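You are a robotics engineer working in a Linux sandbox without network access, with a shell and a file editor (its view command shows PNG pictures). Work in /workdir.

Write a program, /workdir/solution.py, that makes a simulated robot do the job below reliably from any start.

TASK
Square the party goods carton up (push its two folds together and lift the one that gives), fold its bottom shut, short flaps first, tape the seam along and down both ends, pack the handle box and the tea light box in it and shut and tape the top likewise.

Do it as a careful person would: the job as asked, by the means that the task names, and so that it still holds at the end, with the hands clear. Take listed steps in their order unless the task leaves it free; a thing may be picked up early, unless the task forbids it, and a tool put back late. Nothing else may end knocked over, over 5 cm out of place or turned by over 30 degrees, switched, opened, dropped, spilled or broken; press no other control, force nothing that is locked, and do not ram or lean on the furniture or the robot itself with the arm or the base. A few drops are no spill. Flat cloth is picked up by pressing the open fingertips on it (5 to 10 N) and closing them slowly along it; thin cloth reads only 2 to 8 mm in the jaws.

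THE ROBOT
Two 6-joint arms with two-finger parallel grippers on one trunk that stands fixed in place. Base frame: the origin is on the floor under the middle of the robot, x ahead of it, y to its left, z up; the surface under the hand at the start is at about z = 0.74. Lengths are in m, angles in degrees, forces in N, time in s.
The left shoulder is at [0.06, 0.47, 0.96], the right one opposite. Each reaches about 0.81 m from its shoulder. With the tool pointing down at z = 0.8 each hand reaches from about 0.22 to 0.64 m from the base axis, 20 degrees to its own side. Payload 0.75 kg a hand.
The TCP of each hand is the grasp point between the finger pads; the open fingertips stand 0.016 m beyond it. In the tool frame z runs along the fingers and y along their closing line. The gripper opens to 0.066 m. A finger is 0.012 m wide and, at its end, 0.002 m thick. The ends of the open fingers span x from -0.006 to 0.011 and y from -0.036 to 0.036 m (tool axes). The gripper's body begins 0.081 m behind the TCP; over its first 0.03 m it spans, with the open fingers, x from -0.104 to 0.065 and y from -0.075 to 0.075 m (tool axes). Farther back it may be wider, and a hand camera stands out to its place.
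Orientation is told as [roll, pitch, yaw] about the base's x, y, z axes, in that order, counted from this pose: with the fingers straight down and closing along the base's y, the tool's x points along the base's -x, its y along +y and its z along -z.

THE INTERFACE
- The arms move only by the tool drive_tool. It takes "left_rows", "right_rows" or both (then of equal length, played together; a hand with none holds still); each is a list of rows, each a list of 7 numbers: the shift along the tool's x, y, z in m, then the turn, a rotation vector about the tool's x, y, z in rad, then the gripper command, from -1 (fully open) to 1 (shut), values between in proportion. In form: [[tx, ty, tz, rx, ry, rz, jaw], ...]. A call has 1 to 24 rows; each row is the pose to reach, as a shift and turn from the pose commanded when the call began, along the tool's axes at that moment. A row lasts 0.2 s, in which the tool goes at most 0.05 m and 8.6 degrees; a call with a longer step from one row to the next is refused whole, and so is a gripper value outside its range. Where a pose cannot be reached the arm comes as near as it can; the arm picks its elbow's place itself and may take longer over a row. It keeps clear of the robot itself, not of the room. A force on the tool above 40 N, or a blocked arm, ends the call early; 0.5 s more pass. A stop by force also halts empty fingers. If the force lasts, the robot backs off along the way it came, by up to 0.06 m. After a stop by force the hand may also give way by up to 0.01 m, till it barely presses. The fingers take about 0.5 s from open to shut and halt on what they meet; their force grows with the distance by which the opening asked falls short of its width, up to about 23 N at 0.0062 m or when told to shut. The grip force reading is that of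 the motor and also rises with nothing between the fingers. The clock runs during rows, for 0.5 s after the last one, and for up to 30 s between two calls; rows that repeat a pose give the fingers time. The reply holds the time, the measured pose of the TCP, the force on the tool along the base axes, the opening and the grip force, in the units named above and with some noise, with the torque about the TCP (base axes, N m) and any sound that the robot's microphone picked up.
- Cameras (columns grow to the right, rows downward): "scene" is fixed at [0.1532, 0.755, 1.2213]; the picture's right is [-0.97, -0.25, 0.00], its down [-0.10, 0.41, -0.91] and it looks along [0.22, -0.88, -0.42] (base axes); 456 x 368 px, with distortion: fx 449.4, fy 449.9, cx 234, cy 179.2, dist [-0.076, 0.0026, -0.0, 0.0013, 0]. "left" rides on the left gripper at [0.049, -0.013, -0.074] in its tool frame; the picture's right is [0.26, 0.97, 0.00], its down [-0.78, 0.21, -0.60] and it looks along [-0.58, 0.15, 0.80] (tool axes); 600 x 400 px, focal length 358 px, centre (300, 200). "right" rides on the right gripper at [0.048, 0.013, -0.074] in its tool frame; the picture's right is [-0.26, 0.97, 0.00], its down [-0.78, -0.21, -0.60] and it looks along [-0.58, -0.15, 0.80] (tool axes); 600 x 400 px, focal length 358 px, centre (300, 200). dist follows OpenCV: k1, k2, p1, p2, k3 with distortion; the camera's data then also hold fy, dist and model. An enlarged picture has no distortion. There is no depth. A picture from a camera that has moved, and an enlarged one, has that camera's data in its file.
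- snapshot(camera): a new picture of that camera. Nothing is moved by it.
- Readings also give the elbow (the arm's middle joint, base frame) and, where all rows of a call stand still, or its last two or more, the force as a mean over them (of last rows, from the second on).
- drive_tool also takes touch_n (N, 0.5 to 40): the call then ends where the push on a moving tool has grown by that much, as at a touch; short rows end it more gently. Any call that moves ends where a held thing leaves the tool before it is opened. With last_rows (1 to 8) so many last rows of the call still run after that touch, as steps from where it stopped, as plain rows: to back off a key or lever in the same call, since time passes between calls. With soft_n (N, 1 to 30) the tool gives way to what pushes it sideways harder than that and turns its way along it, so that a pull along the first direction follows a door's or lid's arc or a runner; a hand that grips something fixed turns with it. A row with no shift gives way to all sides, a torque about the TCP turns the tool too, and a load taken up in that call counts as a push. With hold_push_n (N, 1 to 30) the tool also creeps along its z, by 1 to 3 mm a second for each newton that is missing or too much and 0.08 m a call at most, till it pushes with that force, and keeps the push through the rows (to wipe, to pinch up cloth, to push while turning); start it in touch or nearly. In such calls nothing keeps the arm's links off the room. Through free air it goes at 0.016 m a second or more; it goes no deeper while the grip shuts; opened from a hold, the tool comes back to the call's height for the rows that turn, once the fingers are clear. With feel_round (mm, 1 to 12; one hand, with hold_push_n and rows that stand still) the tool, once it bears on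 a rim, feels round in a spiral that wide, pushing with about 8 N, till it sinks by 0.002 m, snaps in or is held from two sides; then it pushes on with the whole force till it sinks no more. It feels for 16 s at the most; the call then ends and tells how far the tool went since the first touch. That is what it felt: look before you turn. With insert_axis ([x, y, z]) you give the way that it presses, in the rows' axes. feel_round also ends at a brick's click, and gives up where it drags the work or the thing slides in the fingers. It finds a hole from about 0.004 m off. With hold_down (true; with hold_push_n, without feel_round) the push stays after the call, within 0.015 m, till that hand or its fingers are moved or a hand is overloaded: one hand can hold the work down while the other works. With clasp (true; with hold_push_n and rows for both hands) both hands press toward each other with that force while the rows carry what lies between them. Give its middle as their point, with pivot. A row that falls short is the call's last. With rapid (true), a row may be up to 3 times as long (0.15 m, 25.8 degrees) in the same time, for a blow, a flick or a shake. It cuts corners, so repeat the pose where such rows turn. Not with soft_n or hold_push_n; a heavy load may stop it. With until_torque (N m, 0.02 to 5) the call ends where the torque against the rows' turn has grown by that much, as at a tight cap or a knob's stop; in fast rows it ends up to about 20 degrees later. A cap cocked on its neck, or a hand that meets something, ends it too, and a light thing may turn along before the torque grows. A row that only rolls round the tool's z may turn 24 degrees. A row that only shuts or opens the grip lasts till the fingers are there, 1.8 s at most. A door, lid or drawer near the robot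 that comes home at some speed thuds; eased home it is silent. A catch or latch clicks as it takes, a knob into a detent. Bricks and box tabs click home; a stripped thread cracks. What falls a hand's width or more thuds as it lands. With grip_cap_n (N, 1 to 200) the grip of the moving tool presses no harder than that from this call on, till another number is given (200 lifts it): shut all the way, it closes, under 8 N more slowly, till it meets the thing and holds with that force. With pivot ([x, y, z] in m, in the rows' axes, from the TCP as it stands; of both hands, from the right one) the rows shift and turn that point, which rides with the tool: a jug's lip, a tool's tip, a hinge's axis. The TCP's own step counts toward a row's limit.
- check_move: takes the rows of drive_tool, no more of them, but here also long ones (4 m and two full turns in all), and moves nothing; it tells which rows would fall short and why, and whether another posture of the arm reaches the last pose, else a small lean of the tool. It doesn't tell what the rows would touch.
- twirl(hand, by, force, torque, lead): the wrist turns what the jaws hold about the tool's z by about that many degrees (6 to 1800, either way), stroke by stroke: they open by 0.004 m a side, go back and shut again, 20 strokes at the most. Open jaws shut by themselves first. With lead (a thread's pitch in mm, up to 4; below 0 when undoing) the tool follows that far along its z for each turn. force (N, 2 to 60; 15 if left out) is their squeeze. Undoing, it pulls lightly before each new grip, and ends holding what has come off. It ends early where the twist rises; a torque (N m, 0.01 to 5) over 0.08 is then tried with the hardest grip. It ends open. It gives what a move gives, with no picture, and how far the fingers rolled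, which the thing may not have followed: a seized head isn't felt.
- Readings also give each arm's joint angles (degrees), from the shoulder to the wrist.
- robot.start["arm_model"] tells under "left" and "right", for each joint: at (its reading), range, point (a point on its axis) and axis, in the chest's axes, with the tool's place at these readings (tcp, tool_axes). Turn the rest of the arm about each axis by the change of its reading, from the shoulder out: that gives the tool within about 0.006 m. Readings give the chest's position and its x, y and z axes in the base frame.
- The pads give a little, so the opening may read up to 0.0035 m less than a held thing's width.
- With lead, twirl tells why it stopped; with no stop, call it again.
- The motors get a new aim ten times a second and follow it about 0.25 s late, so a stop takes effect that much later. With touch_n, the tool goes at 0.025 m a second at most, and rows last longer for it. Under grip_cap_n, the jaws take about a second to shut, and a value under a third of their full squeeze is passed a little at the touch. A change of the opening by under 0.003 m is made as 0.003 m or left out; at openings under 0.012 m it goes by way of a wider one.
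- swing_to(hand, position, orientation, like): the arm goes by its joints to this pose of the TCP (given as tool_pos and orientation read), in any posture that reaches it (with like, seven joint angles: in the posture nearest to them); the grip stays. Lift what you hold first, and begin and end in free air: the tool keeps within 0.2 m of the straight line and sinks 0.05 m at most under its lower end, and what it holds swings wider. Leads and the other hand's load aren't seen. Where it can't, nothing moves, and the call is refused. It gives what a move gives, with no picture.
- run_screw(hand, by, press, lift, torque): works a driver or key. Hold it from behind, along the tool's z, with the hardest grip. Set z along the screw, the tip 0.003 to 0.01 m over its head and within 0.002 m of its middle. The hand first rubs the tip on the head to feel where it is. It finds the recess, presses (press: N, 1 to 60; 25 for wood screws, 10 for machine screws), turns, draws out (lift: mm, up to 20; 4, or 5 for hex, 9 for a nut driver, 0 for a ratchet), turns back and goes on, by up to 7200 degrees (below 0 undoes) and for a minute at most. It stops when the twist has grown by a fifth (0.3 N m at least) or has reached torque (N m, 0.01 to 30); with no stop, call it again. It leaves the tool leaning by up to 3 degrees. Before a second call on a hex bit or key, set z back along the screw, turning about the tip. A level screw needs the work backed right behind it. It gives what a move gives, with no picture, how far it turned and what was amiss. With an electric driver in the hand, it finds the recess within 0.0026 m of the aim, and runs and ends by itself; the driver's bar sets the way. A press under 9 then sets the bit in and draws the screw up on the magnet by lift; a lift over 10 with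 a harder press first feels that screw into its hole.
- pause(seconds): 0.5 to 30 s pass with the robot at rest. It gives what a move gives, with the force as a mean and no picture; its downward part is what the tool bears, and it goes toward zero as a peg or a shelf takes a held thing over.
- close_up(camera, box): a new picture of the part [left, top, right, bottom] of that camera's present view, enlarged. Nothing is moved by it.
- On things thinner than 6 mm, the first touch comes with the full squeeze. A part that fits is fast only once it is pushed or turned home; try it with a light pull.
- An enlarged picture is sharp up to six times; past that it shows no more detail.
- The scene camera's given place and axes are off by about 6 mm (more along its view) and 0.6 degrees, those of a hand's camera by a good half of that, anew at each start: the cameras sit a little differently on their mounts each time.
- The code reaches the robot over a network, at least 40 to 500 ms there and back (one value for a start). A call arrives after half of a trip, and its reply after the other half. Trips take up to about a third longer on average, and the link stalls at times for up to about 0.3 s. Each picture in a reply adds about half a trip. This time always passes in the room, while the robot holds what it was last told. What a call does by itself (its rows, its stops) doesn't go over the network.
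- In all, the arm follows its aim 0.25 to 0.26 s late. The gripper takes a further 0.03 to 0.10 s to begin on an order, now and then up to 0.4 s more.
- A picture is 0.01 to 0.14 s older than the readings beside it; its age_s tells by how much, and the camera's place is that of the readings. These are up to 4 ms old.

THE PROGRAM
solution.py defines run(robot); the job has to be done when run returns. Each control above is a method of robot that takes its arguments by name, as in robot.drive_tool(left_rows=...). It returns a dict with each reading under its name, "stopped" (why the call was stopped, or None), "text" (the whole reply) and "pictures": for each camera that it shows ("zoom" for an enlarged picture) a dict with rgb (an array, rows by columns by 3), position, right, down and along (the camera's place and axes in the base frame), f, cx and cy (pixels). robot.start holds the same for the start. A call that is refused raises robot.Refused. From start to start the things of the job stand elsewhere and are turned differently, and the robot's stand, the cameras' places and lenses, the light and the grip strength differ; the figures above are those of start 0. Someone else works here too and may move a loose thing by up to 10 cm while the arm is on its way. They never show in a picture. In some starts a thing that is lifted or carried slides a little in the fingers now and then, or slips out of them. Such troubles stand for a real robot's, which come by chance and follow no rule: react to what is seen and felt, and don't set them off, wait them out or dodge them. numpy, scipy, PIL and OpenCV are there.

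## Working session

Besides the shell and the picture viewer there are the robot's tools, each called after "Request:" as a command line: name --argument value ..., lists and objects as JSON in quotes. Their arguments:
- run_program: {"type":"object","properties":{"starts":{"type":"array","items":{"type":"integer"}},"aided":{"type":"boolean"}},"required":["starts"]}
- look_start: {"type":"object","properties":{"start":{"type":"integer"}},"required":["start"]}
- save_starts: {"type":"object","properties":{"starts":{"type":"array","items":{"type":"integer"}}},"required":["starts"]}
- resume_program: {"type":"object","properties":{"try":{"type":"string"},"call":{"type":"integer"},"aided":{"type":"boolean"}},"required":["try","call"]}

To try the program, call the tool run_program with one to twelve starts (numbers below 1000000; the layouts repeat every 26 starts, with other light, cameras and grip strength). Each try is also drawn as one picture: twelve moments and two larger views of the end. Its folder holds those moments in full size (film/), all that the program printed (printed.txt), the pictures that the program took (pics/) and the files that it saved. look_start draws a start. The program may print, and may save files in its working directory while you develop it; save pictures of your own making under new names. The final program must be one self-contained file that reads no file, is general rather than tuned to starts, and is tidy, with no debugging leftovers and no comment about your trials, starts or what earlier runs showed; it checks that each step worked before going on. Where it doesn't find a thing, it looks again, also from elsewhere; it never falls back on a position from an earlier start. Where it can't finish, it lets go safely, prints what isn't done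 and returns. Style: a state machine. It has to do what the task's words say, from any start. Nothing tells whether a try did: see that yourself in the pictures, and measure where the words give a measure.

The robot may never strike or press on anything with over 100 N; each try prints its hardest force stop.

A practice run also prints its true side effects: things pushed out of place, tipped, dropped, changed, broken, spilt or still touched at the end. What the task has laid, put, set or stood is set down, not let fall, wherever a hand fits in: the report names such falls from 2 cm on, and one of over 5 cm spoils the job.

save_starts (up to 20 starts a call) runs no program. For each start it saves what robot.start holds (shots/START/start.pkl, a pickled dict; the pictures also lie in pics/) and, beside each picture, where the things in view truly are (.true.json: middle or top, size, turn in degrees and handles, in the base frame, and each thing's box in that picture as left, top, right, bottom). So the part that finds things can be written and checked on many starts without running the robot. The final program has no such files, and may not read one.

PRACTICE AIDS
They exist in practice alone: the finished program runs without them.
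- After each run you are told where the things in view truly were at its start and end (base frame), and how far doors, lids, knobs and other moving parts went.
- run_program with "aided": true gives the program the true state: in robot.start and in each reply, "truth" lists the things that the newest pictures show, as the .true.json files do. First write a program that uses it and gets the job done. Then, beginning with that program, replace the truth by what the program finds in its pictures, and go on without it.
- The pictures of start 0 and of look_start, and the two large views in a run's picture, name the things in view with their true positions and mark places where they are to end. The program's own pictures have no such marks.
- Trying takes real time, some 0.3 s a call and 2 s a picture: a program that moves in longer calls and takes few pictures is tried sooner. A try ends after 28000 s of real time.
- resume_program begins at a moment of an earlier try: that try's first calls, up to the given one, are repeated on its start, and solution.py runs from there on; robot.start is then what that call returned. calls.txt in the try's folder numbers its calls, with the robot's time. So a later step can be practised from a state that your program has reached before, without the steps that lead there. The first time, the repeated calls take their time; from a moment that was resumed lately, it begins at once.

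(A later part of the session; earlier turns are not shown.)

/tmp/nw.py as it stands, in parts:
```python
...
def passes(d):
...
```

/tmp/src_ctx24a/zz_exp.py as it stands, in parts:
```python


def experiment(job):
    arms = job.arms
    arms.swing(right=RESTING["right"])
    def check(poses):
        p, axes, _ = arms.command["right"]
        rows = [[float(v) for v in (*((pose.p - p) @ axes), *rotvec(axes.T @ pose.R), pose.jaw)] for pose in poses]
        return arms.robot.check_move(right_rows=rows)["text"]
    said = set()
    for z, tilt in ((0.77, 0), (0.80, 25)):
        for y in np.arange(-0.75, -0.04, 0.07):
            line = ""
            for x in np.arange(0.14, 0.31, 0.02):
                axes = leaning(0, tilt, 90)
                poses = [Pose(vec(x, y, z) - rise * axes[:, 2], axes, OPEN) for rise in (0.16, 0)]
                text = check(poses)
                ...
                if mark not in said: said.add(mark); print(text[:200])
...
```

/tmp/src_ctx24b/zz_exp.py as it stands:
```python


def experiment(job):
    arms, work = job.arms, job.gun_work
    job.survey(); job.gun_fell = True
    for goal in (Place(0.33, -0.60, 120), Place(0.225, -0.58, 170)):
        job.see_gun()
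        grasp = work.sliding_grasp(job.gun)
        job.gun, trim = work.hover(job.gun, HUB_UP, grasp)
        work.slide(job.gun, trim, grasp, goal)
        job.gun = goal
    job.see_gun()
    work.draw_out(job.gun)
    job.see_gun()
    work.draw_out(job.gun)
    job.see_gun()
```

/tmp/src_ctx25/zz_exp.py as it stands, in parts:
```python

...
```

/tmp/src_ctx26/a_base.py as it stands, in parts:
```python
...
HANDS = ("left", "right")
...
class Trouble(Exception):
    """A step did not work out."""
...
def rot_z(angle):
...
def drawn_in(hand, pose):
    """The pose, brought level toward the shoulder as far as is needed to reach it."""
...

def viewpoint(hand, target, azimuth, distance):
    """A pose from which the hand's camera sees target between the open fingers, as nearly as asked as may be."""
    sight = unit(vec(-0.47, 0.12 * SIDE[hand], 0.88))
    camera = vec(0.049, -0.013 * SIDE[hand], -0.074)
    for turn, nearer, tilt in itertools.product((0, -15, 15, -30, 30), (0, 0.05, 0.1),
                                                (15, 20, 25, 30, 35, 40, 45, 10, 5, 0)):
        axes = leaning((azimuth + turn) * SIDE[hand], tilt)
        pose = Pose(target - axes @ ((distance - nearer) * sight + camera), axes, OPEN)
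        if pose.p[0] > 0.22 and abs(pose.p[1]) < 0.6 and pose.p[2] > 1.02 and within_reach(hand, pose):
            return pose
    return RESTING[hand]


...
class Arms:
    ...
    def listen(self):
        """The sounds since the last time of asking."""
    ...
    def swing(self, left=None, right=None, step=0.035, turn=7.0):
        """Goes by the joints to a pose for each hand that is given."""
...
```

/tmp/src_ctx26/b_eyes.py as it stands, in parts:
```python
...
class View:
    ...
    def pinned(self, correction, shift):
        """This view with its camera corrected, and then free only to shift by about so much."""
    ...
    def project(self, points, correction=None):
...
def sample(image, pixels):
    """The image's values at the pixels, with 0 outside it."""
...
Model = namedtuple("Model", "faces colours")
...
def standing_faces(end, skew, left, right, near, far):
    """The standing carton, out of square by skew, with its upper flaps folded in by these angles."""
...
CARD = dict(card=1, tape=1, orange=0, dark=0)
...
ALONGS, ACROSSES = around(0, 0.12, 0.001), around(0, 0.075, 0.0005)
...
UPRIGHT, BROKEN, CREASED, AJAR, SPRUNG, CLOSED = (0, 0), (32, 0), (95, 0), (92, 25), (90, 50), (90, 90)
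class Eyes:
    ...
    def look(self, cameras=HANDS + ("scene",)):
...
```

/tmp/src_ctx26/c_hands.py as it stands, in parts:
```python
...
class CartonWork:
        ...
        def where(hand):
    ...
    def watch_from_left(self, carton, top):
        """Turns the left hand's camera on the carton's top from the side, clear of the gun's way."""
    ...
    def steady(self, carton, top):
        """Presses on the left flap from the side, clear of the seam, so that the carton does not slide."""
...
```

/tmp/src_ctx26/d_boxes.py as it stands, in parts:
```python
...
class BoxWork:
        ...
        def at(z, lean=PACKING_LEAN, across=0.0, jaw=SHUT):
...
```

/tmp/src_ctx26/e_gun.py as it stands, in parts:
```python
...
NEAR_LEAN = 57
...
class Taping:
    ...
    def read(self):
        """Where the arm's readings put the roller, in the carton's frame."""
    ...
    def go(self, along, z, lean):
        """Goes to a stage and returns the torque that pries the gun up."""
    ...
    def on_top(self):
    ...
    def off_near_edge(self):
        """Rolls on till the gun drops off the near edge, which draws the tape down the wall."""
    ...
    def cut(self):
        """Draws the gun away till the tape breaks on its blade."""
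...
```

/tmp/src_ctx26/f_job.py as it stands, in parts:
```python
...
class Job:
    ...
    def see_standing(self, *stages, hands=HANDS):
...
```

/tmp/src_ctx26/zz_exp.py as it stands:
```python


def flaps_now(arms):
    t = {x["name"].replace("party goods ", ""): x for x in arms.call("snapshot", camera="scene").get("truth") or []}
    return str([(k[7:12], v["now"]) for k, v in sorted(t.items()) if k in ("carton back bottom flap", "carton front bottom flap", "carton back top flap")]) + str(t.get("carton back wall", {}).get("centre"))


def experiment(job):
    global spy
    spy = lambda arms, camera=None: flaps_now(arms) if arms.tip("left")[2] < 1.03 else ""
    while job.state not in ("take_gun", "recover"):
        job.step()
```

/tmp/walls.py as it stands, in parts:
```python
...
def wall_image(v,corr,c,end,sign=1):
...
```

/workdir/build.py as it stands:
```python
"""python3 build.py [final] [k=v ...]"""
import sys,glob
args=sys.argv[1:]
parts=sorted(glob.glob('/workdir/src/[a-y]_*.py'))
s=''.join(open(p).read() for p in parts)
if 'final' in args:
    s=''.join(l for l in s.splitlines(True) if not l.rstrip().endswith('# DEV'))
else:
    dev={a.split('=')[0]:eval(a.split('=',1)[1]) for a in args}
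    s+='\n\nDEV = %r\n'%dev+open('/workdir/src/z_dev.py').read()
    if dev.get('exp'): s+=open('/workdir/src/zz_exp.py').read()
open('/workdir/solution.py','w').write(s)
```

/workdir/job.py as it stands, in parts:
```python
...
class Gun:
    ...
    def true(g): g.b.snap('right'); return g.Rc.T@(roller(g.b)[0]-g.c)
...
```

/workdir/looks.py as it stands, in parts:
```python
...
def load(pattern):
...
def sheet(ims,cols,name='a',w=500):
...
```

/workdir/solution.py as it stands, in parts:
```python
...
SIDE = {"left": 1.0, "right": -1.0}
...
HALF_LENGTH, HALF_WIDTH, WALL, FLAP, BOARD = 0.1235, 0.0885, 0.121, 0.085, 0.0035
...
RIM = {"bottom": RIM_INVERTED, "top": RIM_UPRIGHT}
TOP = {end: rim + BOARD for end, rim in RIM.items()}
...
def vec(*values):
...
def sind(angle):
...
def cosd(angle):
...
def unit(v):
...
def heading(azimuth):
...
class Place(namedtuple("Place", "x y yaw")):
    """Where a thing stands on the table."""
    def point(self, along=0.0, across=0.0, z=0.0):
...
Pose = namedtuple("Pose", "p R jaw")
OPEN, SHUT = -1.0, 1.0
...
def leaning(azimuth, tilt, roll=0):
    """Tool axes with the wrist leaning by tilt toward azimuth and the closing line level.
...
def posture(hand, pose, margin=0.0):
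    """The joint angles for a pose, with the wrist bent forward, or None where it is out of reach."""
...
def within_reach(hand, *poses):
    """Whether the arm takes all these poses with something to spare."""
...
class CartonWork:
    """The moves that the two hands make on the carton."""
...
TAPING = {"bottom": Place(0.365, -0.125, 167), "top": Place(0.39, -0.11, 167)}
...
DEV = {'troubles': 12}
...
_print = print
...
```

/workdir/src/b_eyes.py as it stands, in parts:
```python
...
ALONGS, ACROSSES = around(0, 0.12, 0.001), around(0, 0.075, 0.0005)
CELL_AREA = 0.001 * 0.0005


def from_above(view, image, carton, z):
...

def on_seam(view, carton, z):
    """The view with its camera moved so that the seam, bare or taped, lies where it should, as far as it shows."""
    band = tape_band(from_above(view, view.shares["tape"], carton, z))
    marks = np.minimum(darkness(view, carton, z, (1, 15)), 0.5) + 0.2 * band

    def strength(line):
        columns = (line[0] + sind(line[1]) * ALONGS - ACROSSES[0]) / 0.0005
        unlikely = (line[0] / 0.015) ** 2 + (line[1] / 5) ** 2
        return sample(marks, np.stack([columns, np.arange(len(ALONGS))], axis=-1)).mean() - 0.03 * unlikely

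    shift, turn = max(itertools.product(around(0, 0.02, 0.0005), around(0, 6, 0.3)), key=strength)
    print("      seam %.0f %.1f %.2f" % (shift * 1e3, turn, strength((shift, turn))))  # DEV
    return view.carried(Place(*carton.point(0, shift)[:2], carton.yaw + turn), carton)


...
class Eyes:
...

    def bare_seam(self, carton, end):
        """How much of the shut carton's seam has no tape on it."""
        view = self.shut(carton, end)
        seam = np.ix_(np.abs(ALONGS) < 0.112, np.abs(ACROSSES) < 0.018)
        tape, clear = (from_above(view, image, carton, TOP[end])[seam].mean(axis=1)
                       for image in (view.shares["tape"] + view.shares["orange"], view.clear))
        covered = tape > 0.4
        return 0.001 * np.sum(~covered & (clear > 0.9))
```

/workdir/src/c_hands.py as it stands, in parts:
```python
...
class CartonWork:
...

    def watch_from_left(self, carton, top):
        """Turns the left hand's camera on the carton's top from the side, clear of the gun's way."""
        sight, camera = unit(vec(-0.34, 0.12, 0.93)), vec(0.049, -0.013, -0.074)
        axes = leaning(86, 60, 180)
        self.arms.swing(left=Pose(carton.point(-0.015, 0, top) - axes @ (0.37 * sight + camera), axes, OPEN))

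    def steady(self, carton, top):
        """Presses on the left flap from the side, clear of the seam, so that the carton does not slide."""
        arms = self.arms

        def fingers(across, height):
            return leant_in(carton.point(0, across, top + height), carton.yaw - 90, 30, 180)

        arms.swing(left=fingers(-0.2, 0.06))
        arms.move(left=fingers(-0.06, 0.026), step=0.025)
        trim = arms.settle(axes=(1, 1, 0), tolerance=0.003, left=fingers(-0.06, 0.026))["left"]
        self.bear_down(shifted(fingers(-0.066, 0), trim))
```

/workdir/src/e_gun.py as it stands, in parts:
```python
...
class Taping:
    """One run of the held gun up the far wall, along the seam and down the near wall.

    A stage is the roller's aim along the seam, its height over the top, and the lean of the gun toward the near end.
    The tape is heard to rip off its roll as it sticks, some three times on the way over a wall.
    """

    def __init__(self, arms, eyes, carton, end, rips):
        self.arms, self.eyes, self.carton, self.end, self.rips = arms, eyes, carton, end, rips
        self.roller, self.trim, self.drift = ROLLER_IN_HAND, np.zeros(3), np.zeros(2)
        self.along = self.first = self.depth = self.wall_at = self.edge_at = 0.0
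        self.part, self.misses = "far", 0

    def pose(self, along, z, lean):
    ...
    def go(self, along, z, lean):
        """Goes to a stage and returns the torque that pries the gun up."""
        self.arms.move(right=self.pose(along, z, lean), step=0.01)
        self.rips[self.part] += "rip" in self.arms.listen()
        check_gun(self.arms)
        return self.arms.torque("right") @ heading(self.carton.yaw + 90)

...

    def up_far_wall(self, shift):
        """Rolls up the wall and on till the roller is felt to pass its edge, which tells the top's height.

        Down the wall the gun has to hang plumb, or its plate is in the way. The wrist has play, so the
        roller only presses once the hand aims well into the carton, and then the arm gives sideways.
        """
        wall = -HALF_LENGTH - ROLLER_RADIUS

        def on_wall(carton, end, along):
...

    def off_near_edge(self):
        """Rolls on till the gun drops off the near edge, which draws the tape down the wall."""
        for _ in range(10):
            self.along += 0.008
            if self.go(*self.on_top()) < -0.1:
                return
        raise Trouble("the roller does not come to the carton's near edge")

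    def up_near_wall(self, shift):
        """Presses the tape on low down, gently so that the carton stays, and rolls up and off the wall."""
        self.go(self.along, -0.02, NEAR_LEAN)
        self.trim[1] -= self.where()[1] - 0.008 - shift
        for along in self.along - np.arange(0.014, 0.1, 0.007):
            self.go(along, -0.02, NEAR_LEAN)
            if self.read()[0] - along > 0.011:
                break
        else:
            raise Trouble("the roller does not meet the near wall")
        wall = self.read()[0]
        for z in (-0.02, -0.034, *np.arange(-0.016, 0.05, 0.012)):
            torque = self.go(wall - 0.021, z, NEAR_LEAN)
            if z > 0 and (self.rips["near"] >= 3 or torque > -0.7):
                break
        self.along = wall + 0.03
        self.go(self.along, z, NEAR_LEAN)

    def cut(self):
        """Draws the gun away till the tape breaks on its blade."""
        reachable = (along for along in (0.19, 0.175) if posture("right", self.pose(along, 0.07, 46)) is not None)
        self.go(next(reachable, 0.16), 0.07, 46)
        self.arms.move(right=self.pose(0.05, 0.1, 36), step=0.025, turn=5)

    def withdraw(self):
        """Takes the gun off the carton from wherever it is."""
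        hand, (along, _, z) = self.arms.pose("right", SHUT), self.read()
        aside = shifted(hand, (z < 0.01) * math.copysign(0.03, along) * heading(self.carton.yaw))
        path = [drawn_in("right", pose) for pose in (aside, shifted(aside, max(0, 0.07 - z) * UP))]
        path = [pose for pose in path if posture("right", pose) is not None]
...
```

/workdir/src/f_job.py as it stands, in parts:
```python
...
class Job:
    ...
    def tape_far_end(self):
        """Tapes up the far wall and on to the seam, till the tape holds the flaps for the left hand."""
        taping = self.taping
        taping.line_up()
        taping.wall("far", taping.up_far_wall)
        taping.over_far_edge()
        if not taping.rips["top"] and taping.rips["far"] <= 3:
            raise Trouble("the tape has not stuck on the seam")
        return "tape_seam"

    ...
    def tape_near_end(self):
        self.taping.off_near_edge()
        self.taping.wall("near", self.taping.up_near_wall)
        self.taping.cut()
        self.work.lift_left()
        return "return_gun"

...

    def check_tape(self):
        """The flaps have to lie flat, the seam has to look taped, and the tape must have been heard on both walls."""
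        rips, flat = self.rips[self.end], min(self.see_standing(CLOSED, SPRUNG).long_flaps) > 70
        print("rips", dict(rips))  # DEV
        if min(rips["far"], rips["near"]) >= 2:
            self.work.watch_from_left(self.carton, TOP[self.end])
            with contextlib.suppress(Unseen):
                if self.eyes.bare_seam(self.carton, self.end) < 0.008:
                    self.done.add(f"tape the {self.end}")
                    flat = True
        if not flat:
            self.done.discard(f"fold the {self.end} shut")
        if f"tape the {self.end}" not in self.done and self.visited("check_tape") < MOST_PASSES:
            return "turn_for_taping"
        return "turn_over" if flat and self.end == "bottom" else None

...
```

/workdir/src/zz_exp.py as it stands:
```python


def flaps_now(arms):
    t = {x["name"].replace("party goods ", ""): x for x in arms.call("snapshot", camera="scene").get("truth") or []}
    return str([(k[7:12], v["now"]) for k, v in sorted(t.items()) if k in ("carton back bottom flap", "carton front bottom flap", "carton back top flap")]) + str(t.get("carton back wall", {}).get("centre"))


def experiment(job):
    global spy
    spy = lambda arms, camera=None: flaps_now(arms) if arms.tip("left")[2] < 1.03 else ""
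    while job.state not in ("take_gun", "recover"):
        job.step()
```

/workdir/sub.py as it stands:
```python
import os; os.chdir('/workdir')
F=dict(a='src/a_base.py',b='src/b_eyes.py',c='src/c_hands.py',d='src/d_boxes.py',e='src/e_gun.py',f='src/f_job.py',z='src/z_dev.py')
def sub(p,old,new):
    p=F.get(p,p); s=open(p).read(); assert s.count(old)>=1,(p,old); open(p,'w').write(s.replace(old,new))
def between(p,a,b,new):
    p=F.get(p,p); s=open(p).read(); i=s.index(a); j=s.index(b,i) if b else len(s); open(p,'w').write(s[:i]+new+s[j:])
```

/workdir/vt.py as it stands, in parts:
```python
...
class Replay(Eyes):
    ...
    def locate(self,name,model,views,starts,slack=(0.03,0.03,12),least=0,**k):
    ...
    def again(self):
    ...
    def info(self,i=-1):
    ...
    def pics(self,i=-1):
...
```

```bash
cd /workdir && cat > /tmp/vs.py <<'E'
import sys; sys.path.insert(0,'/workdir')
import solution as S
from solution import *
print=S._print
def pose_for(hand,c,end,sign,az,tilt,roll,d,off):
    sight=unit(vec(-sind(off)*0.968,sind(off)*0.25*SIDE[hand],cosd(off))); camera=vec(0.049,-0.013*SIDE[hand],-0.074)
    axes=leaning(az,tilt,roll); target=c.point(sign*HALF_LENGTH,0,TOP[end]-0.03)
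    return Pose(target-axes@(d*sight+camera),axes,OPEN), -(axes@sight)
for hand,sign in (('right',-1),('left',1),('right',1)):
    res=[]
    for az,tilt,roll,d,off in itertools.product(range(-180,180,15),(0,10,20,30,45,60),range(-180,180,30),(0.28,0.34,0.4),(28,40)):
        ok=True; face=[]
        for end in RIM:
            for dx in ((0,0,0),(0.02,0,0),(-0.02,0,0)):
                c=Place(*(vec(*TAPING[end])+dx)); p,back=pose_for(hand,c,end,sign,az,tilt,roll,d,off)
                f=back@(sign*heading(c.yaw)); face.append(f)
                body=[p.p+p.R@vec(*q) for q in ((0,0,0.016),(-0.104,0.075,-0.081),(-0.104,-0.075,-0.081),(0.065,0.075,-0.081),(0.065,-0.075,-0.081))]
                low=min(b[2] for b in body)
                if f<0.25 or low<(1.035 if sign<0 else TOP[end]+0.06) or min(b[0] for b in body)<0.13 or not within_reach(hand,p): ok=False;break
            if not ok: break
        if ok: res.append((min(face)*(1-back[2]**2)**0.5/d,az,tilt,roll,d,off,round(min(face),2),p.p.round(2),posture(hand,p).round()))
    res.sort(key=lambda r:-r[0]); print(hand,sign,len(res))
    for r in res[:8]: print('  ',*r)
E
time python3 /tmp/vs.py
```

```text
right -1 7
   0.6638597701271767 -135 30 -120 0.4 40 0.4 [ 0.58 -0.33  1.07] [   9.   20.   66.   18.   70. -158.]
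   0.5536002153469736 -120 30 -120 0.34 28 0.34 [ 0.54 -0.27  1.05] [  15.   17.   74.   22.   68. -169.]
   0.48833046158188165 -120 30 -90 0.4 28 0.28 [ 0.52 -0.35  1.07] [   5.   10.   81.   26.   73. -150.]
   0.42059342594323074 -150 30 -150 0.34 40 0.32 [ 0.56 -0.23  1.06] [  24.   18.   70.    3.   62. -156.]
   0.4156024966018329 -150 30 -120 0.4 40 0.25 [ 0.53 -0.34  1.07] [  11.    6.   85.   11.   60. -142.]
   0.4107863447822563 -135 20 -120 0.34 28 0.29 [ 0.53 -0.25  1.06] [  23.   20.   65.    8.   77. -143.]
   0.3760454693402605 -180 20 -150 0.34 40 0.27 [ 0.54 -0.26  1.06] [  28.   21.   63.   -9.   78. -122.]
left 1 16
   0.811609201329408 45 45 -90 0.28 40 0.3 [0.22 0.06 0.96] [ 50.  14. 102.  49.  68. -16.]
   0.8096766929675896 75 45 -30 0.34 28 0.3 [0.23 0.15 0.95] [ 42.  -4. 130.  59.  47. -72.]
   0.6975850508143898 60 45 -90 0.28 28 0.28 [0.24 0.05 0.98] [ 50.  10. 104.  51.  59.  -5.]
   0.6909805564832224 60 30 -60 0.28 28 0.27 [0.24 0.05 0.98] [ 56.  11.  96.  31.  62. -16.]
   0.6844952254762388 60 10 -30 0.28 40 0.26 [0.23 0.06 0.96] [ 64.  14.  91.   9.  70. -29.]
   0.6683840481536301 45 45 -90 0.34 40 0.3 [0.21 0.11 1.  ] [ 47.   4. 107.  47.  74. -14.]
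   0.5790551438044994 60 60 -120 0.34 40 0.31 [0.2  0.07 1.04] [ 49.   1. 113.  67.  63.  16.]
   0.5744818065530269 60 45 -90 0.34 28 0.28 [0.23 0.09 1.02] [ 47.   1. 108.  48.  65.  -2.]
right 1 0
real	0m1.822s
user	0m1.887s
sys	0m0.078s
```

```bash
cd /workdir && sed -i "s/itertools.product(range(-180,180,15),(0,10,20,30,45,60),range(-180,180,30),(0.28,0.34,0.4),(28,40))/itertools.product(range(-180,180,10),(0,10,20,25,30,35,40,50,60),range(-180,180,15),(0.3,0.34,0.38,0.42),(32,37))/; s/(('right',-1),('left',1),('right',1))/(('right',-1),('left',1))/" /tmp/vs.py && time python3 /tmp/vs.py; grep -n "^JOINT_\|^RESTING" -A1 src/a_base.py
```

```text
right -1 78
   0.8167668145166518 -110 35 -90 0.42 32 0.44 [ 0.58 -0.38  1.05] [  -2.   25.   64.   34.   81. -165.]
   0.7944108729591358 -120 35 -105 0.42 37 0.44 [ 0.59 -0.37  1.06] [   0.   23.   65.   31.   75. -168.]
   0.6967674978895178 -130 25 -105 0.38 37 0.39 [ 0.57 -0.33  1.05] [  10.   20.   68.   16.   73. -147.]
   0.6829458691808049 -120 30 -105 0.38 32 0.38 [ 0.56 -0.32  1.06] [   8.   19.   70.   24.   73. -160.]
   0.666466637030671 -130 30 -120 0.38 37 0.4 [ 0.57 -0.3   1.06] [  11.   20.   67.   19.   70. -162.]
   0.6473916548579144 -120 25 -90 0.38 32 0.35 [ 0.55 -0.33  1.05] [   8.   18.   71.   20.   76. -144.]
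   0.6451081410264374 -130 35 -120 0.38 37 0.37 [ 0.56 -0.32  1.06] [   8.   15.   78.   26.   62. -169.]
   0.6312016577960454 -130 30 -135 0.34 37 0.4 [ 0.57 -0.25  1.05] [  18.   23.   65.   17.   67. -170.]
left 1 105
   0.973281841702513 70 60 -105 0.3 32 0.38 [0.21 0.07 0.98] [ 49.   2. 125.  79.  50. -10.]
   0.9402983555781557 60 60 -90 0.34 37 0.38 [0.2  0.12 0.97] [ 41.   0. 128.  71.  64. -31.]
   0.885008868643804 60 50 -75 0.3 32 0.32 [0.23 0.09 0.96] [ 45.   7. 117.  60.  58. -34.]
   0.8605687111504181 60 60 -105 0.3 37 0.34 [0.21 0.07 0.98] [ 47.   7. 118.  72.  61. -11.]
   0.846450301539926 60 50 -105 0.3 37 0.38 [0.19 0.05 1.  ] [ 54.   5. 110.  57.  56.   9.]
   0.8277056106571239 60 50 -90 0.3 32 0.33 [0.22 0.08 0.98] [ 48.   6. 113.  59.  59. -13.]
   0.8213555642534286 60 40 -60 0.3 32 0.3 [0.23 0.09 0.96] [ 49.   6. 112.  46.  57. -35.]
   0.7967053601986048 50 40 -75 0.3 37 0.3 [0.22 0.08 0.97] [ 50.   9. 106.  44.  65. -25.]
134:JOINT_LOW, JOINT_HIGH = vec(-175, -104, 2, -175, -105, -175), vec(175, 70, 178, 175, 126, 175)
135-STIFFNESS = vec(85, 240, 350, 140, 600, 20)
--
158:RESTING = {hand: Pose(vec(0.30, 0.30 * SIDE[hand], 1.20), leaning(100 * SIDE[hand], 18), OPEN) for hand in HANDS}
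159-
real	0m5.575s
user	0m5.682s
sys	0m0.060s
```

```bash
cd /workdir && cat > /tmp/nw2.py <<'E'
import sys; sys.path.insert(0,'/tmp')
from nw import *
import numpy as np
X=[]
for run in ('167','164','151'):
    for d in sorted(glob.glob('/workdir/runs/%s*'%run)):
        try: P=passes(d)
        except Exception as e: continue
        for p in P:
            i=next((k for k,r in enumerate(p) if r[3]==57 and r[10]<-0.1),None)
            if i is None: continue
            first=next(r for r in p if r[8]>85 and r[3]>50)
            q=[r for r in p[i:] if r[3]==57]
            rr=[k for k,r in enumerate(q) if 'rip' in r[12]]
            if len(rr)!=3 or any('snap' in q[k][12] for k in rr[1:]) or q[rr[2]][10]>-1: continue
            b1=(q[rr[2]][7]+q[rr[2]-1][7])/2
            far=[r for r in p[:i] if r[3]<17 and r[10]<0.1 and r[2]>0 and r[3]>=6 and r[1]>-130]
            X.append((b1,first[7],first[10],p[i-1][7],p[i][7],q[rr[0]][7],'snap' in q[rr[0]][12],first[5]-first[8],q[rr[0]][5]))
X=np.array(X,float); print(len(X),'b1 mean/std',X[:,0].mean(),X[:,0].std())
for cols in ([1],[1,2],[3],[1,7],[1,8],[5]):
    A=np.c_[np.ones(len(X)),X[:,cols]]; c=np.linalg.lstsq(A,X[:,0],rcond=None)[0]; r=A@c-X[:,0]; print(cols,c.round(2),r.std().round(1),r.min().round(),r.max().round())
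print('depth of first contact: snap',sorted((X[:,5]-X[:,0])[X[:,6]>0]),'\nno snap',sorted((X[:,5]-X[:,0])[X[:,6]==0]))
E
python3 /tmp/nw2.py
```

```text
44 b1 mean/std -4.534090909090909 7.341041020486318
[1] [7.99 0.91] 4.1 -9.0 9.0
[1, 2] [ 8.15  0.91 -0.12] 4.1 -9.0 9.0
[3] [7.29 0.81] 4.5 -10.0 9.0
[1, 7] [6.55 1.   0.19] 3.9 -8.0 10.0
[1, 8] [-1.93  0.96  0.09] 4.0 -9.0 9.0
[5] [16.24  0.63] 6.9 -16.0 13.0
depth of first contact: snap [np.float64(-43.0), np.float64(-41.0), np.float64(-40.0), np.float64(-39.5), np.float64(-39.5), np.float64(-38.0), np.float64(-37.5), np.float64(-37.0), np.float64(-36.5), np.float64(-36.0), np.float64(-30.0), np.float64(-28.0), np.float64(-27.5), np.float64(-27.0)] 
no snap [np.float64(-36.5), np.float64(-34.0), np.float64(-30.0), np.float64(-29.0), np.float64(-29.0), np.float64(-28.5), np.float64(-27.5), np.float64(-27.5), np.float64(-27.5), np.float64(-27.0), np.float64(-27.0), np.float64(-27.0), np.float64(-27.0), np.float64(-27.0), np.float64(-26.5), np.float64(-26.5), np.float64(-26.5), np.float64(-26.0), np.float64(-26.0), np.float64(-26.0), np.float64(-26.0), np.float64(-25.0), np.float64(-24.5), np.float64(-24.0), np.float64(-23.5), np.float64(-18.5), np.float64(-16.5), np.float64(-15.5), np.float64(-14.0), np.float64(-12.5)]
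```

```bash
cd /workdir && python3 - <<'E'
from sub import *
sub('e','''        self.rips[self.part] += "rip" in self.arms.listen()
''','''        heard = self.arms.listen()
        self.rips[self.part] += "rip" in heard and not ("snap" in heard and self.rips[self.part] > 0)
''')
sub('e','''    The tape is heard to rip off its roll as it sticks, some three times on the way over a wall.
''','''    The tape is heard to rip off its roll as it sticks, some three times on the way over a wall. A rip that comes
    with a snap only begins a new strip, which may lie on tape that is there already.
''')
between('e','    def off_near_edge(self):','    def cut(self):','''    def off_near_edge(self):
        """Rolls on till the gun drops off the near edge, which draws the tape down the wall.

        The height that is read on the top tells what will be read with the roller 2 cm down the wall.
        """
        self.brink = 0.008 + 0.9 * self.read()[2]
        for _ in range(10):
            self.along += 0.008
            if self.go(*self.on_top()) < -0.1:
                return
        raise Trouble("the roller does not come to the carton's near edge")

    def near_wall(self, shift):
        """Presses the tape on below the edge, gently so that the carton stays, and rolls down the wall and up again."""
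        z = self.brink + 0.004
        self.go(self.along, z, NEAR_LEAN)
        self.trim[1] -= self.where()[1] - 0.008 - shift
        for along in self.along - np.arange(0.014, 0.1, 0.007):
            z += np.clip(0.5 * (self.brink - 0.011 - self.read()[2]), -0.005, 0.005)
            self.go(along, z, NEAR_LEAN)
            if self.read()[0] - along > 0.011:
                break
        else:
            raise Trouble("the roller does not meet the near wall")
        wall = self.read()[0]
        for z in z - np.arange(0, 0.06, 0.007):
            self.go(wall - 0.021, z, NEAR_LEAN)
            if self.read()[2] < self.brink - 0.028 - 0.008 * bool(shift):
                break
        for z in z + np.arange(0.018, 0.1, 0.012):
            torque = self.go(wall - 0.021, z, NEAR_LEAN)
            if self.read()[2] > self.brink + 0.006 and (self.rips["near"] >= 3 or torque > -0.7):
                break
        self.along = wall + 0.03
        self.go(self.along, z, NEAR_LEAN)

''')
sub('e','self.wall_at = self.edge_at = 0.0','self.wall_at = self.edge_at = self.brink = 0.0')
sub('e','def up_far_wall','def far_wall')
sub('f','taping.up_far_wall','taping.far_wall')
sub('f','taping.up_near_wall','taping.near_wall')
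between('c','    def watch_from_left(self','    def steady(self','''    def watch_from_left(self, carton, top):
        """Turns the left hand's camera on the carton's top from the side, clear of the gun's way."""
        self.arms.swing(left=sighting("left", carton.point(-0.015, 0, top), leaning(86, 60, 180), 0.37, 21))

    def watch_ends(self, carton, top):
        """Turns the left hand's camera on the near end wall and the right hand's on the far one."""
        near, far = (carton.point(along, 0, top - 0.03) for along in (HALF_LENGTH, -HALF_LENGTH))
        self.arms.swing(left=drawn_in("left", sighting("left", near, leaning(60, 60, -90), 0.34, 37)),
                        right=drawn_in("right", sighting("right", far, leaning(-130, 25, -105), 0.38, 37)))

''')
between('a','def viewpoint(hand','        if pose.p[0] > 0.22','''def sighting(hand, target, axes, distance, off):
    """The open hand with target at distance from its camera, off the fingers' direction by that angle."""
    sight = vec(-0.968 * sind(off), 0.25 * SIDE[hand] * sind(off), cosd(off))
    return Pose(target - axes @ (distance * sight + vec(0.049, -0.013 * SIDE[hand], -0.074)), axes, OPEN)


def viewpoint(hand, target, azimuth, distance):
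    """A pose from which the hand's camera sees target between the open fingers, as nearly as asked as may be."""
    for turn, nearer, tilt in itertools.product((0, -15, 15, -30, 30), (0, 0.05, 0.1),
                                                (15, 20, 25, 30, 35, 40, 45, 10, 5, 0)):
        pose = sighting(hand, target, leaning((azimuth + turn) * SIDE[hand], tilt), distance - nearer, 28.9)
''')
sub('b','''    def bare_seam(self, carton, end):''','''    def bare_ends(self, carton, end):
        """How much of the end walls, below the seam's two ends, has no tape on it."""
        self.look(HANDS)
        return 0.0

    def bare_seam(self, carton, end):''')
sub('f','''        if min(rips["far"], rips["near"]) >= 2:
''','''        if min(rips["far"], rips["near"]) >= 2:
            self.work.watch_ends(self.carton, TOP[self.end])
            self.eyes.bare_ends(self.carton, self.end)
''')
E
python3 - <<'E'
import numpy as np,math
for s in ((-0.47,0.12,0.88),(-0.34,0.12,0.93)):
    s=np.array(s)/np.linalg.norm(s); print(s, math.degrees(math.acos(s[2])))
for off in (28.9,21): print(-0.968*math.sin(math.radians(off)),0.25*math.sin(math.radians(off)),math.cos(math.radians(off)))
E
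ls runs/167_start218/at_* | tail -8; grep -n "def drawn_in" -A5 src/a_base.py
```

```text
[-0.46773695  0.1194222   0.8757628 ] 28.86461820827573
[-0.34087033  0.12030718  0.93238061] 21.190997441077872
-0.4678173469908422 0.12082059581375057 0.8754645270000179
-0.34690017515985067 0.08959198738632507 0.9335804264972017
runs/167_start218/at_597_take_gun.pkl
runs/167_start218/at_617_tape_far_end.pkl
runs/167_start218/at_650_tape_seam.pkl
runs/167_start218/at_673_tape_near_end.pkl
runs/167_start218/at_691_return_gun.pkl
runs/167_start218/at_700_check_gun_home.pkl
runs/167_start218/at_703_check_tape.pkl
runs/167_start218/at_703_gun_is_home.pkl
201:def drawn_in(hand, pose):
202-    """The pose, brought level toward the shoulder as far as is needed to reach it."""
203-    toward = unit((SHOULDER[hand] - pose.p) * (1, 1, 0))
204-    poses = [shifted(pose, distance * toward) for distance in np.arange(0, 0.15, 0.005)]
205-    return next((near for near in poses if stretch(hand, near) < 0.598), poses[-1])
206-
```

```bash
cd /workdir && python3 build.py "resume=('167_start218',673)" troubles=3 loud=1 && python3 -c "import solution"
```

```text
(no output)
```

Request:
resume_program --try "167_start218" --call 673

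```text
start 218: the program ran to its end; ended at 1342 s after 45 calls; force stops 0; side effects: none; picture: runs/168_start218/film.png
truly, at the start (base frame, m): party goods carton middle [0.489, -0.229, 0.742], turned -90.0 degrees; handle box middle [0.34, 0.103, 0.759], turned 109.0 degrees; party goods carton inside top [0.434, -0.229, 0.828], turned -90.0 degrees; tea light box middle [0.475, 0.004, 0.758], turned 88.0 degrees; party goods carton back bottom flap middle [0.385, -0.399, 0.752], turned to 0.0 degrees (shut 90.0, open 0.0); party goods carton back wall middle [0.488, -0.399, 0.752], turned to 178.0 degrees (shut 90.0, open 0.0); party goods carton right bottom flap middle [0.388, -0.434, 0.745], turned to -0.0 degrees (shut 90.0, open 0.0); party goods carton front bottom flap middle [0.385, -0.229, 0.742], turned to 0.0 degrees (shut 90.0, open 0.0); party goods carton left bottom flap middle [0.389, -0.194, 0.749], turned to 0.0 degrees (shut 90.0, open 0.0); party goods carton left wall middle [0.489, -0.194, 0.749], turned to 2.0 degrees (shut 90.0, open 0.0); party goods carton back top flap middle [0.592, -0.399, 0.752], turned to 0.0 degrees (shut 90.0, open 0.0); party goods carton front top flap middle [0.593, -0.229, 0.742], turned to 0.0 degrees (shut 90.0, open 0.0); party goods carton left top flap middle [0.589, -0.194, 0.749], turned to 0.0 degrees (shut 90.0, open 0.0); blue tape gun middle [0.454, -0.651, 0.769], turned 10.0 degrees; carton leaflet middle [0.814, -0.285, 0.873], turned -90.0 degrees
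truly, at the end (base frame, m): party goods carton middle [0.372, -0.2, 0.802], turned 164.0 degrees; party goods carton back top flap middle [0.403, -0.073, 0.863], turned to 90.3 degrees (shut 90.0, open 0.0); party goods carton back wall middle [0.415, -0.031, 0.802], turned to 91.5 degrees (shut 90.0, open 0.0); party goods carton right top flap middle [0.318, -0.093, 0.857], turned to 92.5 degrees (shut 90.0, open 0.0); party goods carton left top flap middle [0.469, -0.138, 0.858], turned to 90.9 degrees (shut 90.0, open 0.0); party goods carton front top flap middle [0.383, -0.158, 0.863], turned to 90.3 degrees (shut 90.0, open 0.0); carton leaflet middle [0.814, -0.285, 0.873], turned -90.0 degrees; party goods carton left wall middle [0.51, -0.148, 0.802], turned to 88.5 degrees (shut 90.0, open 0.0); party goods carton right wall middle [0.276, -0.083, 0.802], turned to 88.5 degrees (shut 90.0, open 0.0); blue tape gun middle [0.454, -0.648, 0.769], turned 10.0 degrees
truly, parts that move: party goods carton back bottom flap turns from 90 (shut) to 0 (open) degrees: 0 at the start, -2.2 to 90.6 on the way, 90 at the end; party goods carton back wall turns from 90 (shut) to 0 (open) degrees: 178 at the start, 46 to 178 on the way, 91.5 at the end; party goods carton right bottom flap turns from 90 (shut) to 0 (open) degrees: -0 at the start, -0.9 to 163.9 on the way, 89.8 at the end; party goods carton front bottom flap turns from 90 (shut) to 0 (open) degrees: 0 at the start, -3.6 to 90.8 on the way, 90 at the end; party goods carton left bottom flap turns from 90 (shut) to 0 (open) degrees: 0 at the start, 0 to 164.7 on the way, 89.8 at the end; party goods carton left wall turns from 90 (shut) to 0 (open) degrees: 2 at the start, 2 to 134 on the way, 88.5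 at the end; party goods carton back top flap turns from 90 (shut) to 0 (open) degrees: 0 at the start, -12.1 to 90.4 on the way, 90.3 at the end; party goods carton front top flap turns from 90 (shut) to 0 (open) degrees: 0 at the start, -11 to 90.5 on the way, 90.3 at the end
== [674] top tape_near_end t=1250
== [696] top return_gun t=1284
== [705] top check_gun_home t=1317
   [708] gun side 0 (493 -627 12.0) sup 0.78
== [708] top gun_is_home t=1321
== [708] top check_tape t=1321
   [713] standing (396 -117 165.2) skew 1 short [88. 87.] long [90. 90.] |  sup 0.96 0.88 0.96
rips {'far': 4, 'top': 11, 'near': 4}
   [716] bare_ends 0.0 sup 
      seam -2 0.0 0.31
   [718] bare_seam 0.0 sup 0.89 0.89 0.92
END top None []
```

```bash
cd /workdir && cut -c1-110 runs/168_start218/tape.txt && python3 - <<'E'
from vt import *
d=load('168_start218/look_*bare_ends.pkl')[0]
sheet([(d['pictures'][h]['rgb'],h) for h in HANDS],2,'a',750)
E
```

```text
[675] (137 -21 57) side -7 read (124 -5 -6) est (108 -1)  T1.40 w22.7 
[676] (145 -21 57) side -7 read (133 -5 -6) est (118 -2)  T1.36 w22.7 
[677] (153 -21 57) side -7 read (152 0 -24) est (136 4)  T-0.24 w22.2 
[678] (153 7 57) side -7 read (150 3 -9) est (134 7)  T-0.61 w22.2 
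[679] (139 7 57) side -6 read (137 4 -6) est (122 7)  T-0.45 w22.2 
[680] (132 6 57) side -6 read (131 4 -7) est (115 7)  T-0.40 w22.2 
[681] (125 6 57) side -6 read (130 2 -8) est (115 5)  T-0.69 w22.2 
[682] (118 6 57) side -6 read (129 0 -10) est (113 4)  T-0.85 w22.3 
[683] (111 6 57) side -6 read (125 -1 -10) est (110 3)  T-1.05 w22.8  rip
[684] (104 6 57) side -6 read (125 -2 -11) est (109 2)  T-1.29 w22.7 
[685] (104 -1 57) side -6 read (124 -3 -14) est (109 1)  T-1.27 w22.7 
[686] (104 -8 57) side -6 read (124 -3 -18) est (109 1)  T-1.17 w22.7  rip
[687] (104 -15 57) side -6 read (124 -3 -23) est (108 0)  T-1.18 w22.7 
[688] (104 -22 57) side -6 read (124 -4 -29) est (108 -0)  T-1.21 w22.7 
[689] (104 -4 57) side -6 read (124 -4 -24) est (108 -0)  T-1.67 w22.7 
[690] (104 8 57) side -6 read (123 -3 -13) est (108 0)  T-1.61 w22.7  rip
[691] (104 20 57) side -6 read (124 -3 -1) est (108 0)  T-1.59 w22.7 
[692] (104 32 57) side -6 read (123 -3 10) est (108 0)  T-1.56 w22.7  rip
[693] (155 32 57) side -6 read (151 1 28) est (135 4)  T-0.49 w22.7 
[694] (190 70 46) side -6 read (189 -2 55) est (174 2)  T-0.45 w22.7 
```

View /workdir/view/a.png

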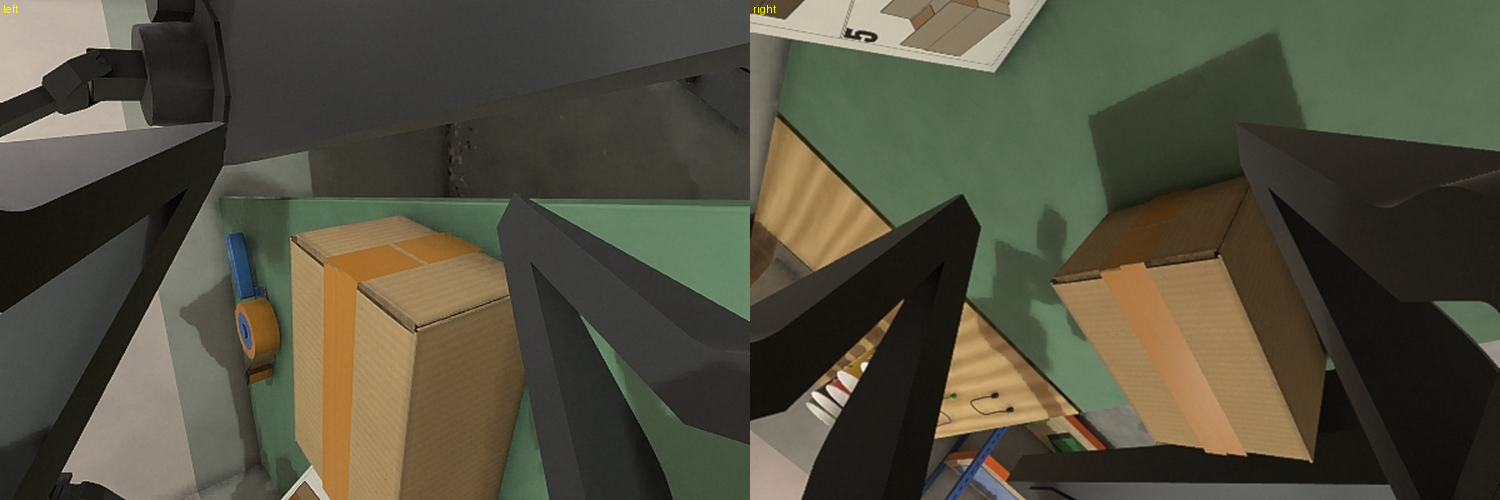

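```bash
cd /workdir && python3 - <<'E'
from sub import *
between('e','''        for z in z + np.arange(0.018, 0.1, 0.012):''','''        self.along = wall + 0.03''','''        for z in z + np.arange(0.018, 0.12, 0.012):
            self.go(wall - 0.021, z, NEAR_LEAN)
            if self.read()[2] > self.brink + 0.013:
                break
''')
between('b','    def bare_ends(self','    def bare_seam(self','''    def bare_ends(self, carton, end):
        """How much of the way down an end wall lacks the tape, at the worse of the two that the hands look at."""
        model, views = Model(lambda: standing_faces(end, 0, 90, 90, 90, 90), CARD), self.look(HANDS)
        found = self.locate("carton", model, views, [vec(*carton)], (0.009, 0.009, 2), least=0.4)
        marks = [wall_marks(view.pinned(correction, 0), Place(*found.values), along, TOP[end])
                 for view, correction, along in zip(views, found.corrections, (HALF_LENGTH, -HALF_LENGTH))]
        print("      marks", *[(100 * one[::3]).round().astype(int) for one in marks])  # DEV
        return max(0.001 * np.sum(one < max(0.06, 0.3 * one.max())) for one in marks)

''')
sub('b','''def on_seam(view, carton, z):''','''def wall_marks(view, carton, along, top):
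    """How much a band of the tape's width stands out from the card beside it, at each millimetre down an end wall."""
    grid = np.stack(np.meshgrid([along], ACROSSES, top - np.arange(0.006, 0.054, 0.001), indexing="ij"), axis=-1)[0]
    pixels = view.project(carton.point() + grid @ rot_z(carton.yaw).T)
    level = np.log(np.stack([sample(plane, pixels) for plane in np.float32(view.rgb.T).swapaxes(1, 2)], axis=-1) + 4)
    means = ndimage.uniform_filter1d(ndimage.uniform_filter1d(level, 40, axis=0), 3, axis=1)
    marks = np.minimum(*(np.linalg.norm(means[84:-84] - beside, axis=2) for beside in (means[:-168], means[168:])))
    return marks[marks.mean(axis=1).argmax()]


def on_seam(view, carton, z):''')
E
cat > /tmp/be.py <<'E'
import sys; sys.path.insert(0,'/workdir'); sys.path.insert(0,'/tmp')
from vt import *
from walls import wall_image
ims=[]
for pat in sys.argv[1:]:
  for d in load(pat+'*/look_*bare_ends.pkl'):
    r=Replay(d); res=r.again(); m,V,st,f=r.last[-1]; print(d['file'][:22],d['args'][1],res,r.info()[:40])
    for v,c,sign in zip(V,f.corrections,(1,-1)):
        im=wall_image(v,c,Place(*f.values),d['args'][1],sign)[:120,20:180]; im=np.clip(im/np.percentile(im[30:,20:140],95)*220,0,255)
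        im[[20,26,74],:12]=255
        ims.append((im,d['file'][9:12]+' '+d['args'][1][0]+' '+('near' if sign>0 else 'far')))
sheet(ims,8,'a',190)
if len(ims)==2: sheet(r.pics()+ims,2,'a',500)
E
python3 /tmp/be.py 168
```

```text
      marks [76 73 75 77 75 75 74 73 70 70 69 68 66 65 62 61] [38 36 35 36 37 36 33 34 37 38 40 43 40 36 39 42]
168_start218/look_716_ top 0.0 sup 0.95 [171, 125] spr [4.6 4.9 1. ] ro
```

View /workdir/view/a.png

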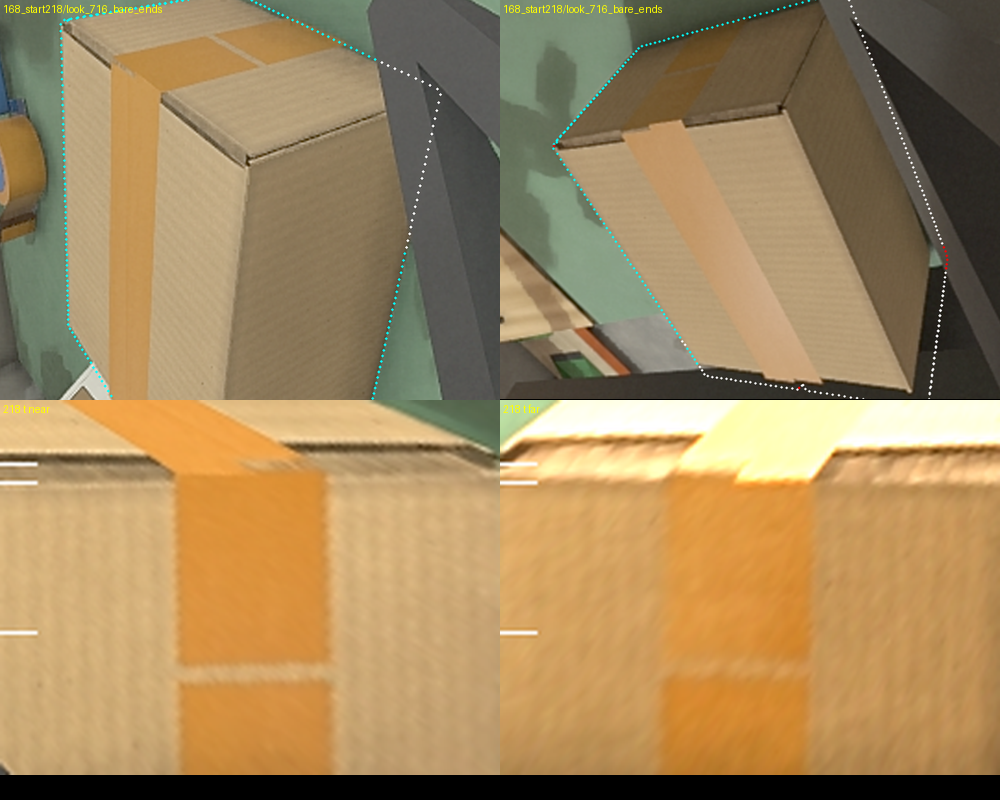

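```bash
cd /workdir && python3 - <<'E'
from sub import *
sub('b','np.arange(0.006, 0.054, 0.001)','np.arange(0.008, 0.058, 0.001)')
sub('b','''        """How much of the way down an end wall lacks the tape, at the worse of the two that the hands look at."""''',
'''        """Which of the end walls, each seen by one hand, lack some of the tape on the way down from the seam."""''')
sub('b','''        return max(0.001 * np.sum(one < max(0.06, 0.3 * one.max())) for one in marks)
''','''        return [wall for wall, one in zip(END_WALLS, marks) if np.sum(one < max(0.06, 0.3 * np.percentile(one, 85))) > 8]
''')
sub('b','''CELL_AREA = 0.001 * 0.0005
''','''CELL_AREA = 0.001 * 0.0005
END_WALLS = ("near", "far")
''')
between('f','    def check_tape(self):','''        if not flat:''','''    def see_bare_ends(self):
        """The end walls that lack tape; where they cannot be seen, those on which too little was heard to stick."""
        for rise in (0, 0.04):
            with contextlib.suppress(Trouble):
                self.work.watch_ends(self.carton, TOP[self.end] + rise)
                return self.eyes.bare_ends(self.carton, self.end)
        return [wall for wall in END_WALLS if self.rips[self.end][wall] < 3]

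    def check_tape(self):
        """The flaps have to lie flat, and the tape has to be seen along the seam and down both ends."""
        rips, flat = self.rips[self.end], min(self.see_standing(CLOSED, SPRUNG).long_flaps) > 70
        print("rips", dict(rips))  # DEV
        if rips["near"]:
            bare = self.see_bare_ends()
            for wall in bare:
                print("bare", wall)  # DEV
                rips[wall] = min(rips[wall], 1)
            self.work.watch_from_left(self.carton, TOP[self.end])
            with contextlib.suppress(Unseen):
                if self.eyes.bare_seam(self.carton, self.end) < 0.008:
                    flat = True
                    if not bare:
                        self.done.add(f"tape the {self.end}")
''')
E
grep -n "class Trouble" -A12 src/a_base.py; awk 'length>120{print FILENAME": "FNR}' src/[a-f]_*.py; python3 /tmp/be.py 168
```

```text
36:class Trouble(Exception):
37-    """A step did not work out."""
38-
39-
40-class Unseen(Trouble):
41-    """A thing is not in the pictures where it was looked for."""
42-
43-
44-class Dropped(Trouble):
45-    """What the hand held has left it."""
46-
47-
48-# ---------------------------------------------------------------------------- geometry
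src/b_eyes.py: 612
      marks [74 74 77 75 75 74 73 71 70 69 68 67 65 63 61 62 60] [38 34 36 37 37 34 33 36 38 39 42 42 37 38 42 45 48]
168_start218/look_716_ top [] sup 0.95 [171, 125] spr [4.6 4.9 1. ] ro
```

```bash
cd /workdir && python3 - <<'E'
from sub import *
sub('f','''            with contextlib.suppress(Trouble):
                self.work.watch_ends(self.carton, TOP[self.end] + rise)
                return''','''            self.work.watch_ends(self.carton, TOP[self.end] + rise)
            with contextlib.suppress(Unseen):
                return''')
sub('b','''        return [wall for wall, one in zip(END_WALLS, marks) if np.sum(one < max(0.06, 0.3 * np.percentile(one, 85))) > 8]
''','''        return [wall for wall, one in zip(END_WALLS, marks) if np.sum(one < max(0.06, 0.3 * np.sort(one)[-8])) > 8]
''')
E
python3 build.py troubles=12 && python3 - <<'E'
import solution as S, numpy as np
from solution import *
class FakeArms:
    def __init__(s): s.res=[]
    def swing(s,**k):
        for h,p in k.items():
            q=posture(h,p); s.res.append((h,q is not None, p.p, q))
bad=0; lo={'left':[], 'right':[]}
for end in RIM:
  for x,y,yaw,rise in itertools.product((0.32,0.37,0.44),(-0.19,-0.12,-0.06),(150,167,185),(0,0.04)):
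    a=FakeArms(); CartonWork(a).watch_ends(Place(x,y,yaw),TOP[end]+rise)
    for h,ok,p,q in a.res:
        if not ok: bad+=1; S._print(end,x,y,yaw,h,p)
        lo[h].append(p)
S._print(bad,{h:(np.min(v,0).round(3),np.max(v,0).round(3)) for h,v in lo.items()})
E
awk 'length>120{print FILENAME": "FNR}' src/[a-f]_*.py; sed -n '/def see_bare_ends/,/def turn_over/p' src/f_job.py; grep -h "carton leaflet" -o -r --include=*.true.json . 2>/dev/null | wc -l; python3 - <<'E'
import json,glob
S=set()
for f in glob.glob('/workdir/shots/*/**/*.true.json',recursive=True):
    d=json.load(open(f)); d=d if isinstance(d,list) else d.get('things',[])
    for t in d:
        if 'leaflet' in t['name']: S.add((tuple(t['centre']),tuple(t.get('size',())),t['yaw']))
for s in sorted(S)[:8]: print(s)
E
```

```text
0 {'left': (array([0.144, 0.005, 0.973]), array([0.28 , 0.208, 1.091])), 'right': (array([ 0.502, -0.442,  1.05 ]), array([ 0.638, -0.237,  1.168]))}
    def see_bare_ends(self):
        """The end walls that lack tape; where they cannot be seen, those on which too little was heard to stick."""
        for rise in (0, 0.04):
            self.work.watch_ends(self.carton, TOP[self.end] + rise)
            with contextlib.suppress(Unseen):
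                return self.eyes.bare_ends(self.carton, self.end)
        return [wall for wall in END_WALLS if self.rips[self.end][wall] < 3]

    def check_tape(self):
        """The flaps have to lie flat, and the tape has to be seen along the seam and down both ends."""
        rips, flat = self.rips[self.end], min(self.see_standing(CLOSED, SPRUNG).long_flaps) > 70
        print("rips", dict(rips))  # DEV
        if rips["near"]:
            bare = self.see_bare_ends()
            for wall in bare:
                print("bare", wall)  # DEV
                rips[wall] = min(rips[wall], 1)
            self.work.watch_from_left(self.carton, TOP[self.end])
            with contextlib.suppress(Unseen):
                if self.eyes.bare_seam(self.carton, self.end) < 0.008:
                    flat = True
                    if not bare:
                        self.done.add(f"tape the {self.end}")
        if not flat:
            self.done.discard(f"fold the {self.end} shut")
        if f"tape the {self.end}" not in self.done and self.visited("check_tape") < MOST_PASSES:
            return "turn_for_taping"
        return "turn_over" if flat and self.end == "bottom" else None

    # ------------------------------------------------------------------------ packing

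    def turn_over(self):
33
((0.683, -0.224, 0.873), (0.42, 0.193, 0.265), -87.0)
((0.693, -0.096, 0.873), (0.42, 0.193, 0.265), -92.0)
((0.694, -0.36, 0.873), (0.42, 0.193, 0.265), -93.0)
((0.696, -0.043, 0.873), (0.42, 0.193, 0.265), -88.0)
((0.738, -0.264, 0.873), (0.42, 0.193, 0.265), -88.0)
((0.752, -0.271, 0.873), (0.42, 0.193, 0.265), -92.0)
((0.762, -0.312, 0.873), (0.42, 0.193, 0.265), -87.0)
((0.764, -0.235, 0.873), (0.42, 0.193, 0.265), -90.0)
```

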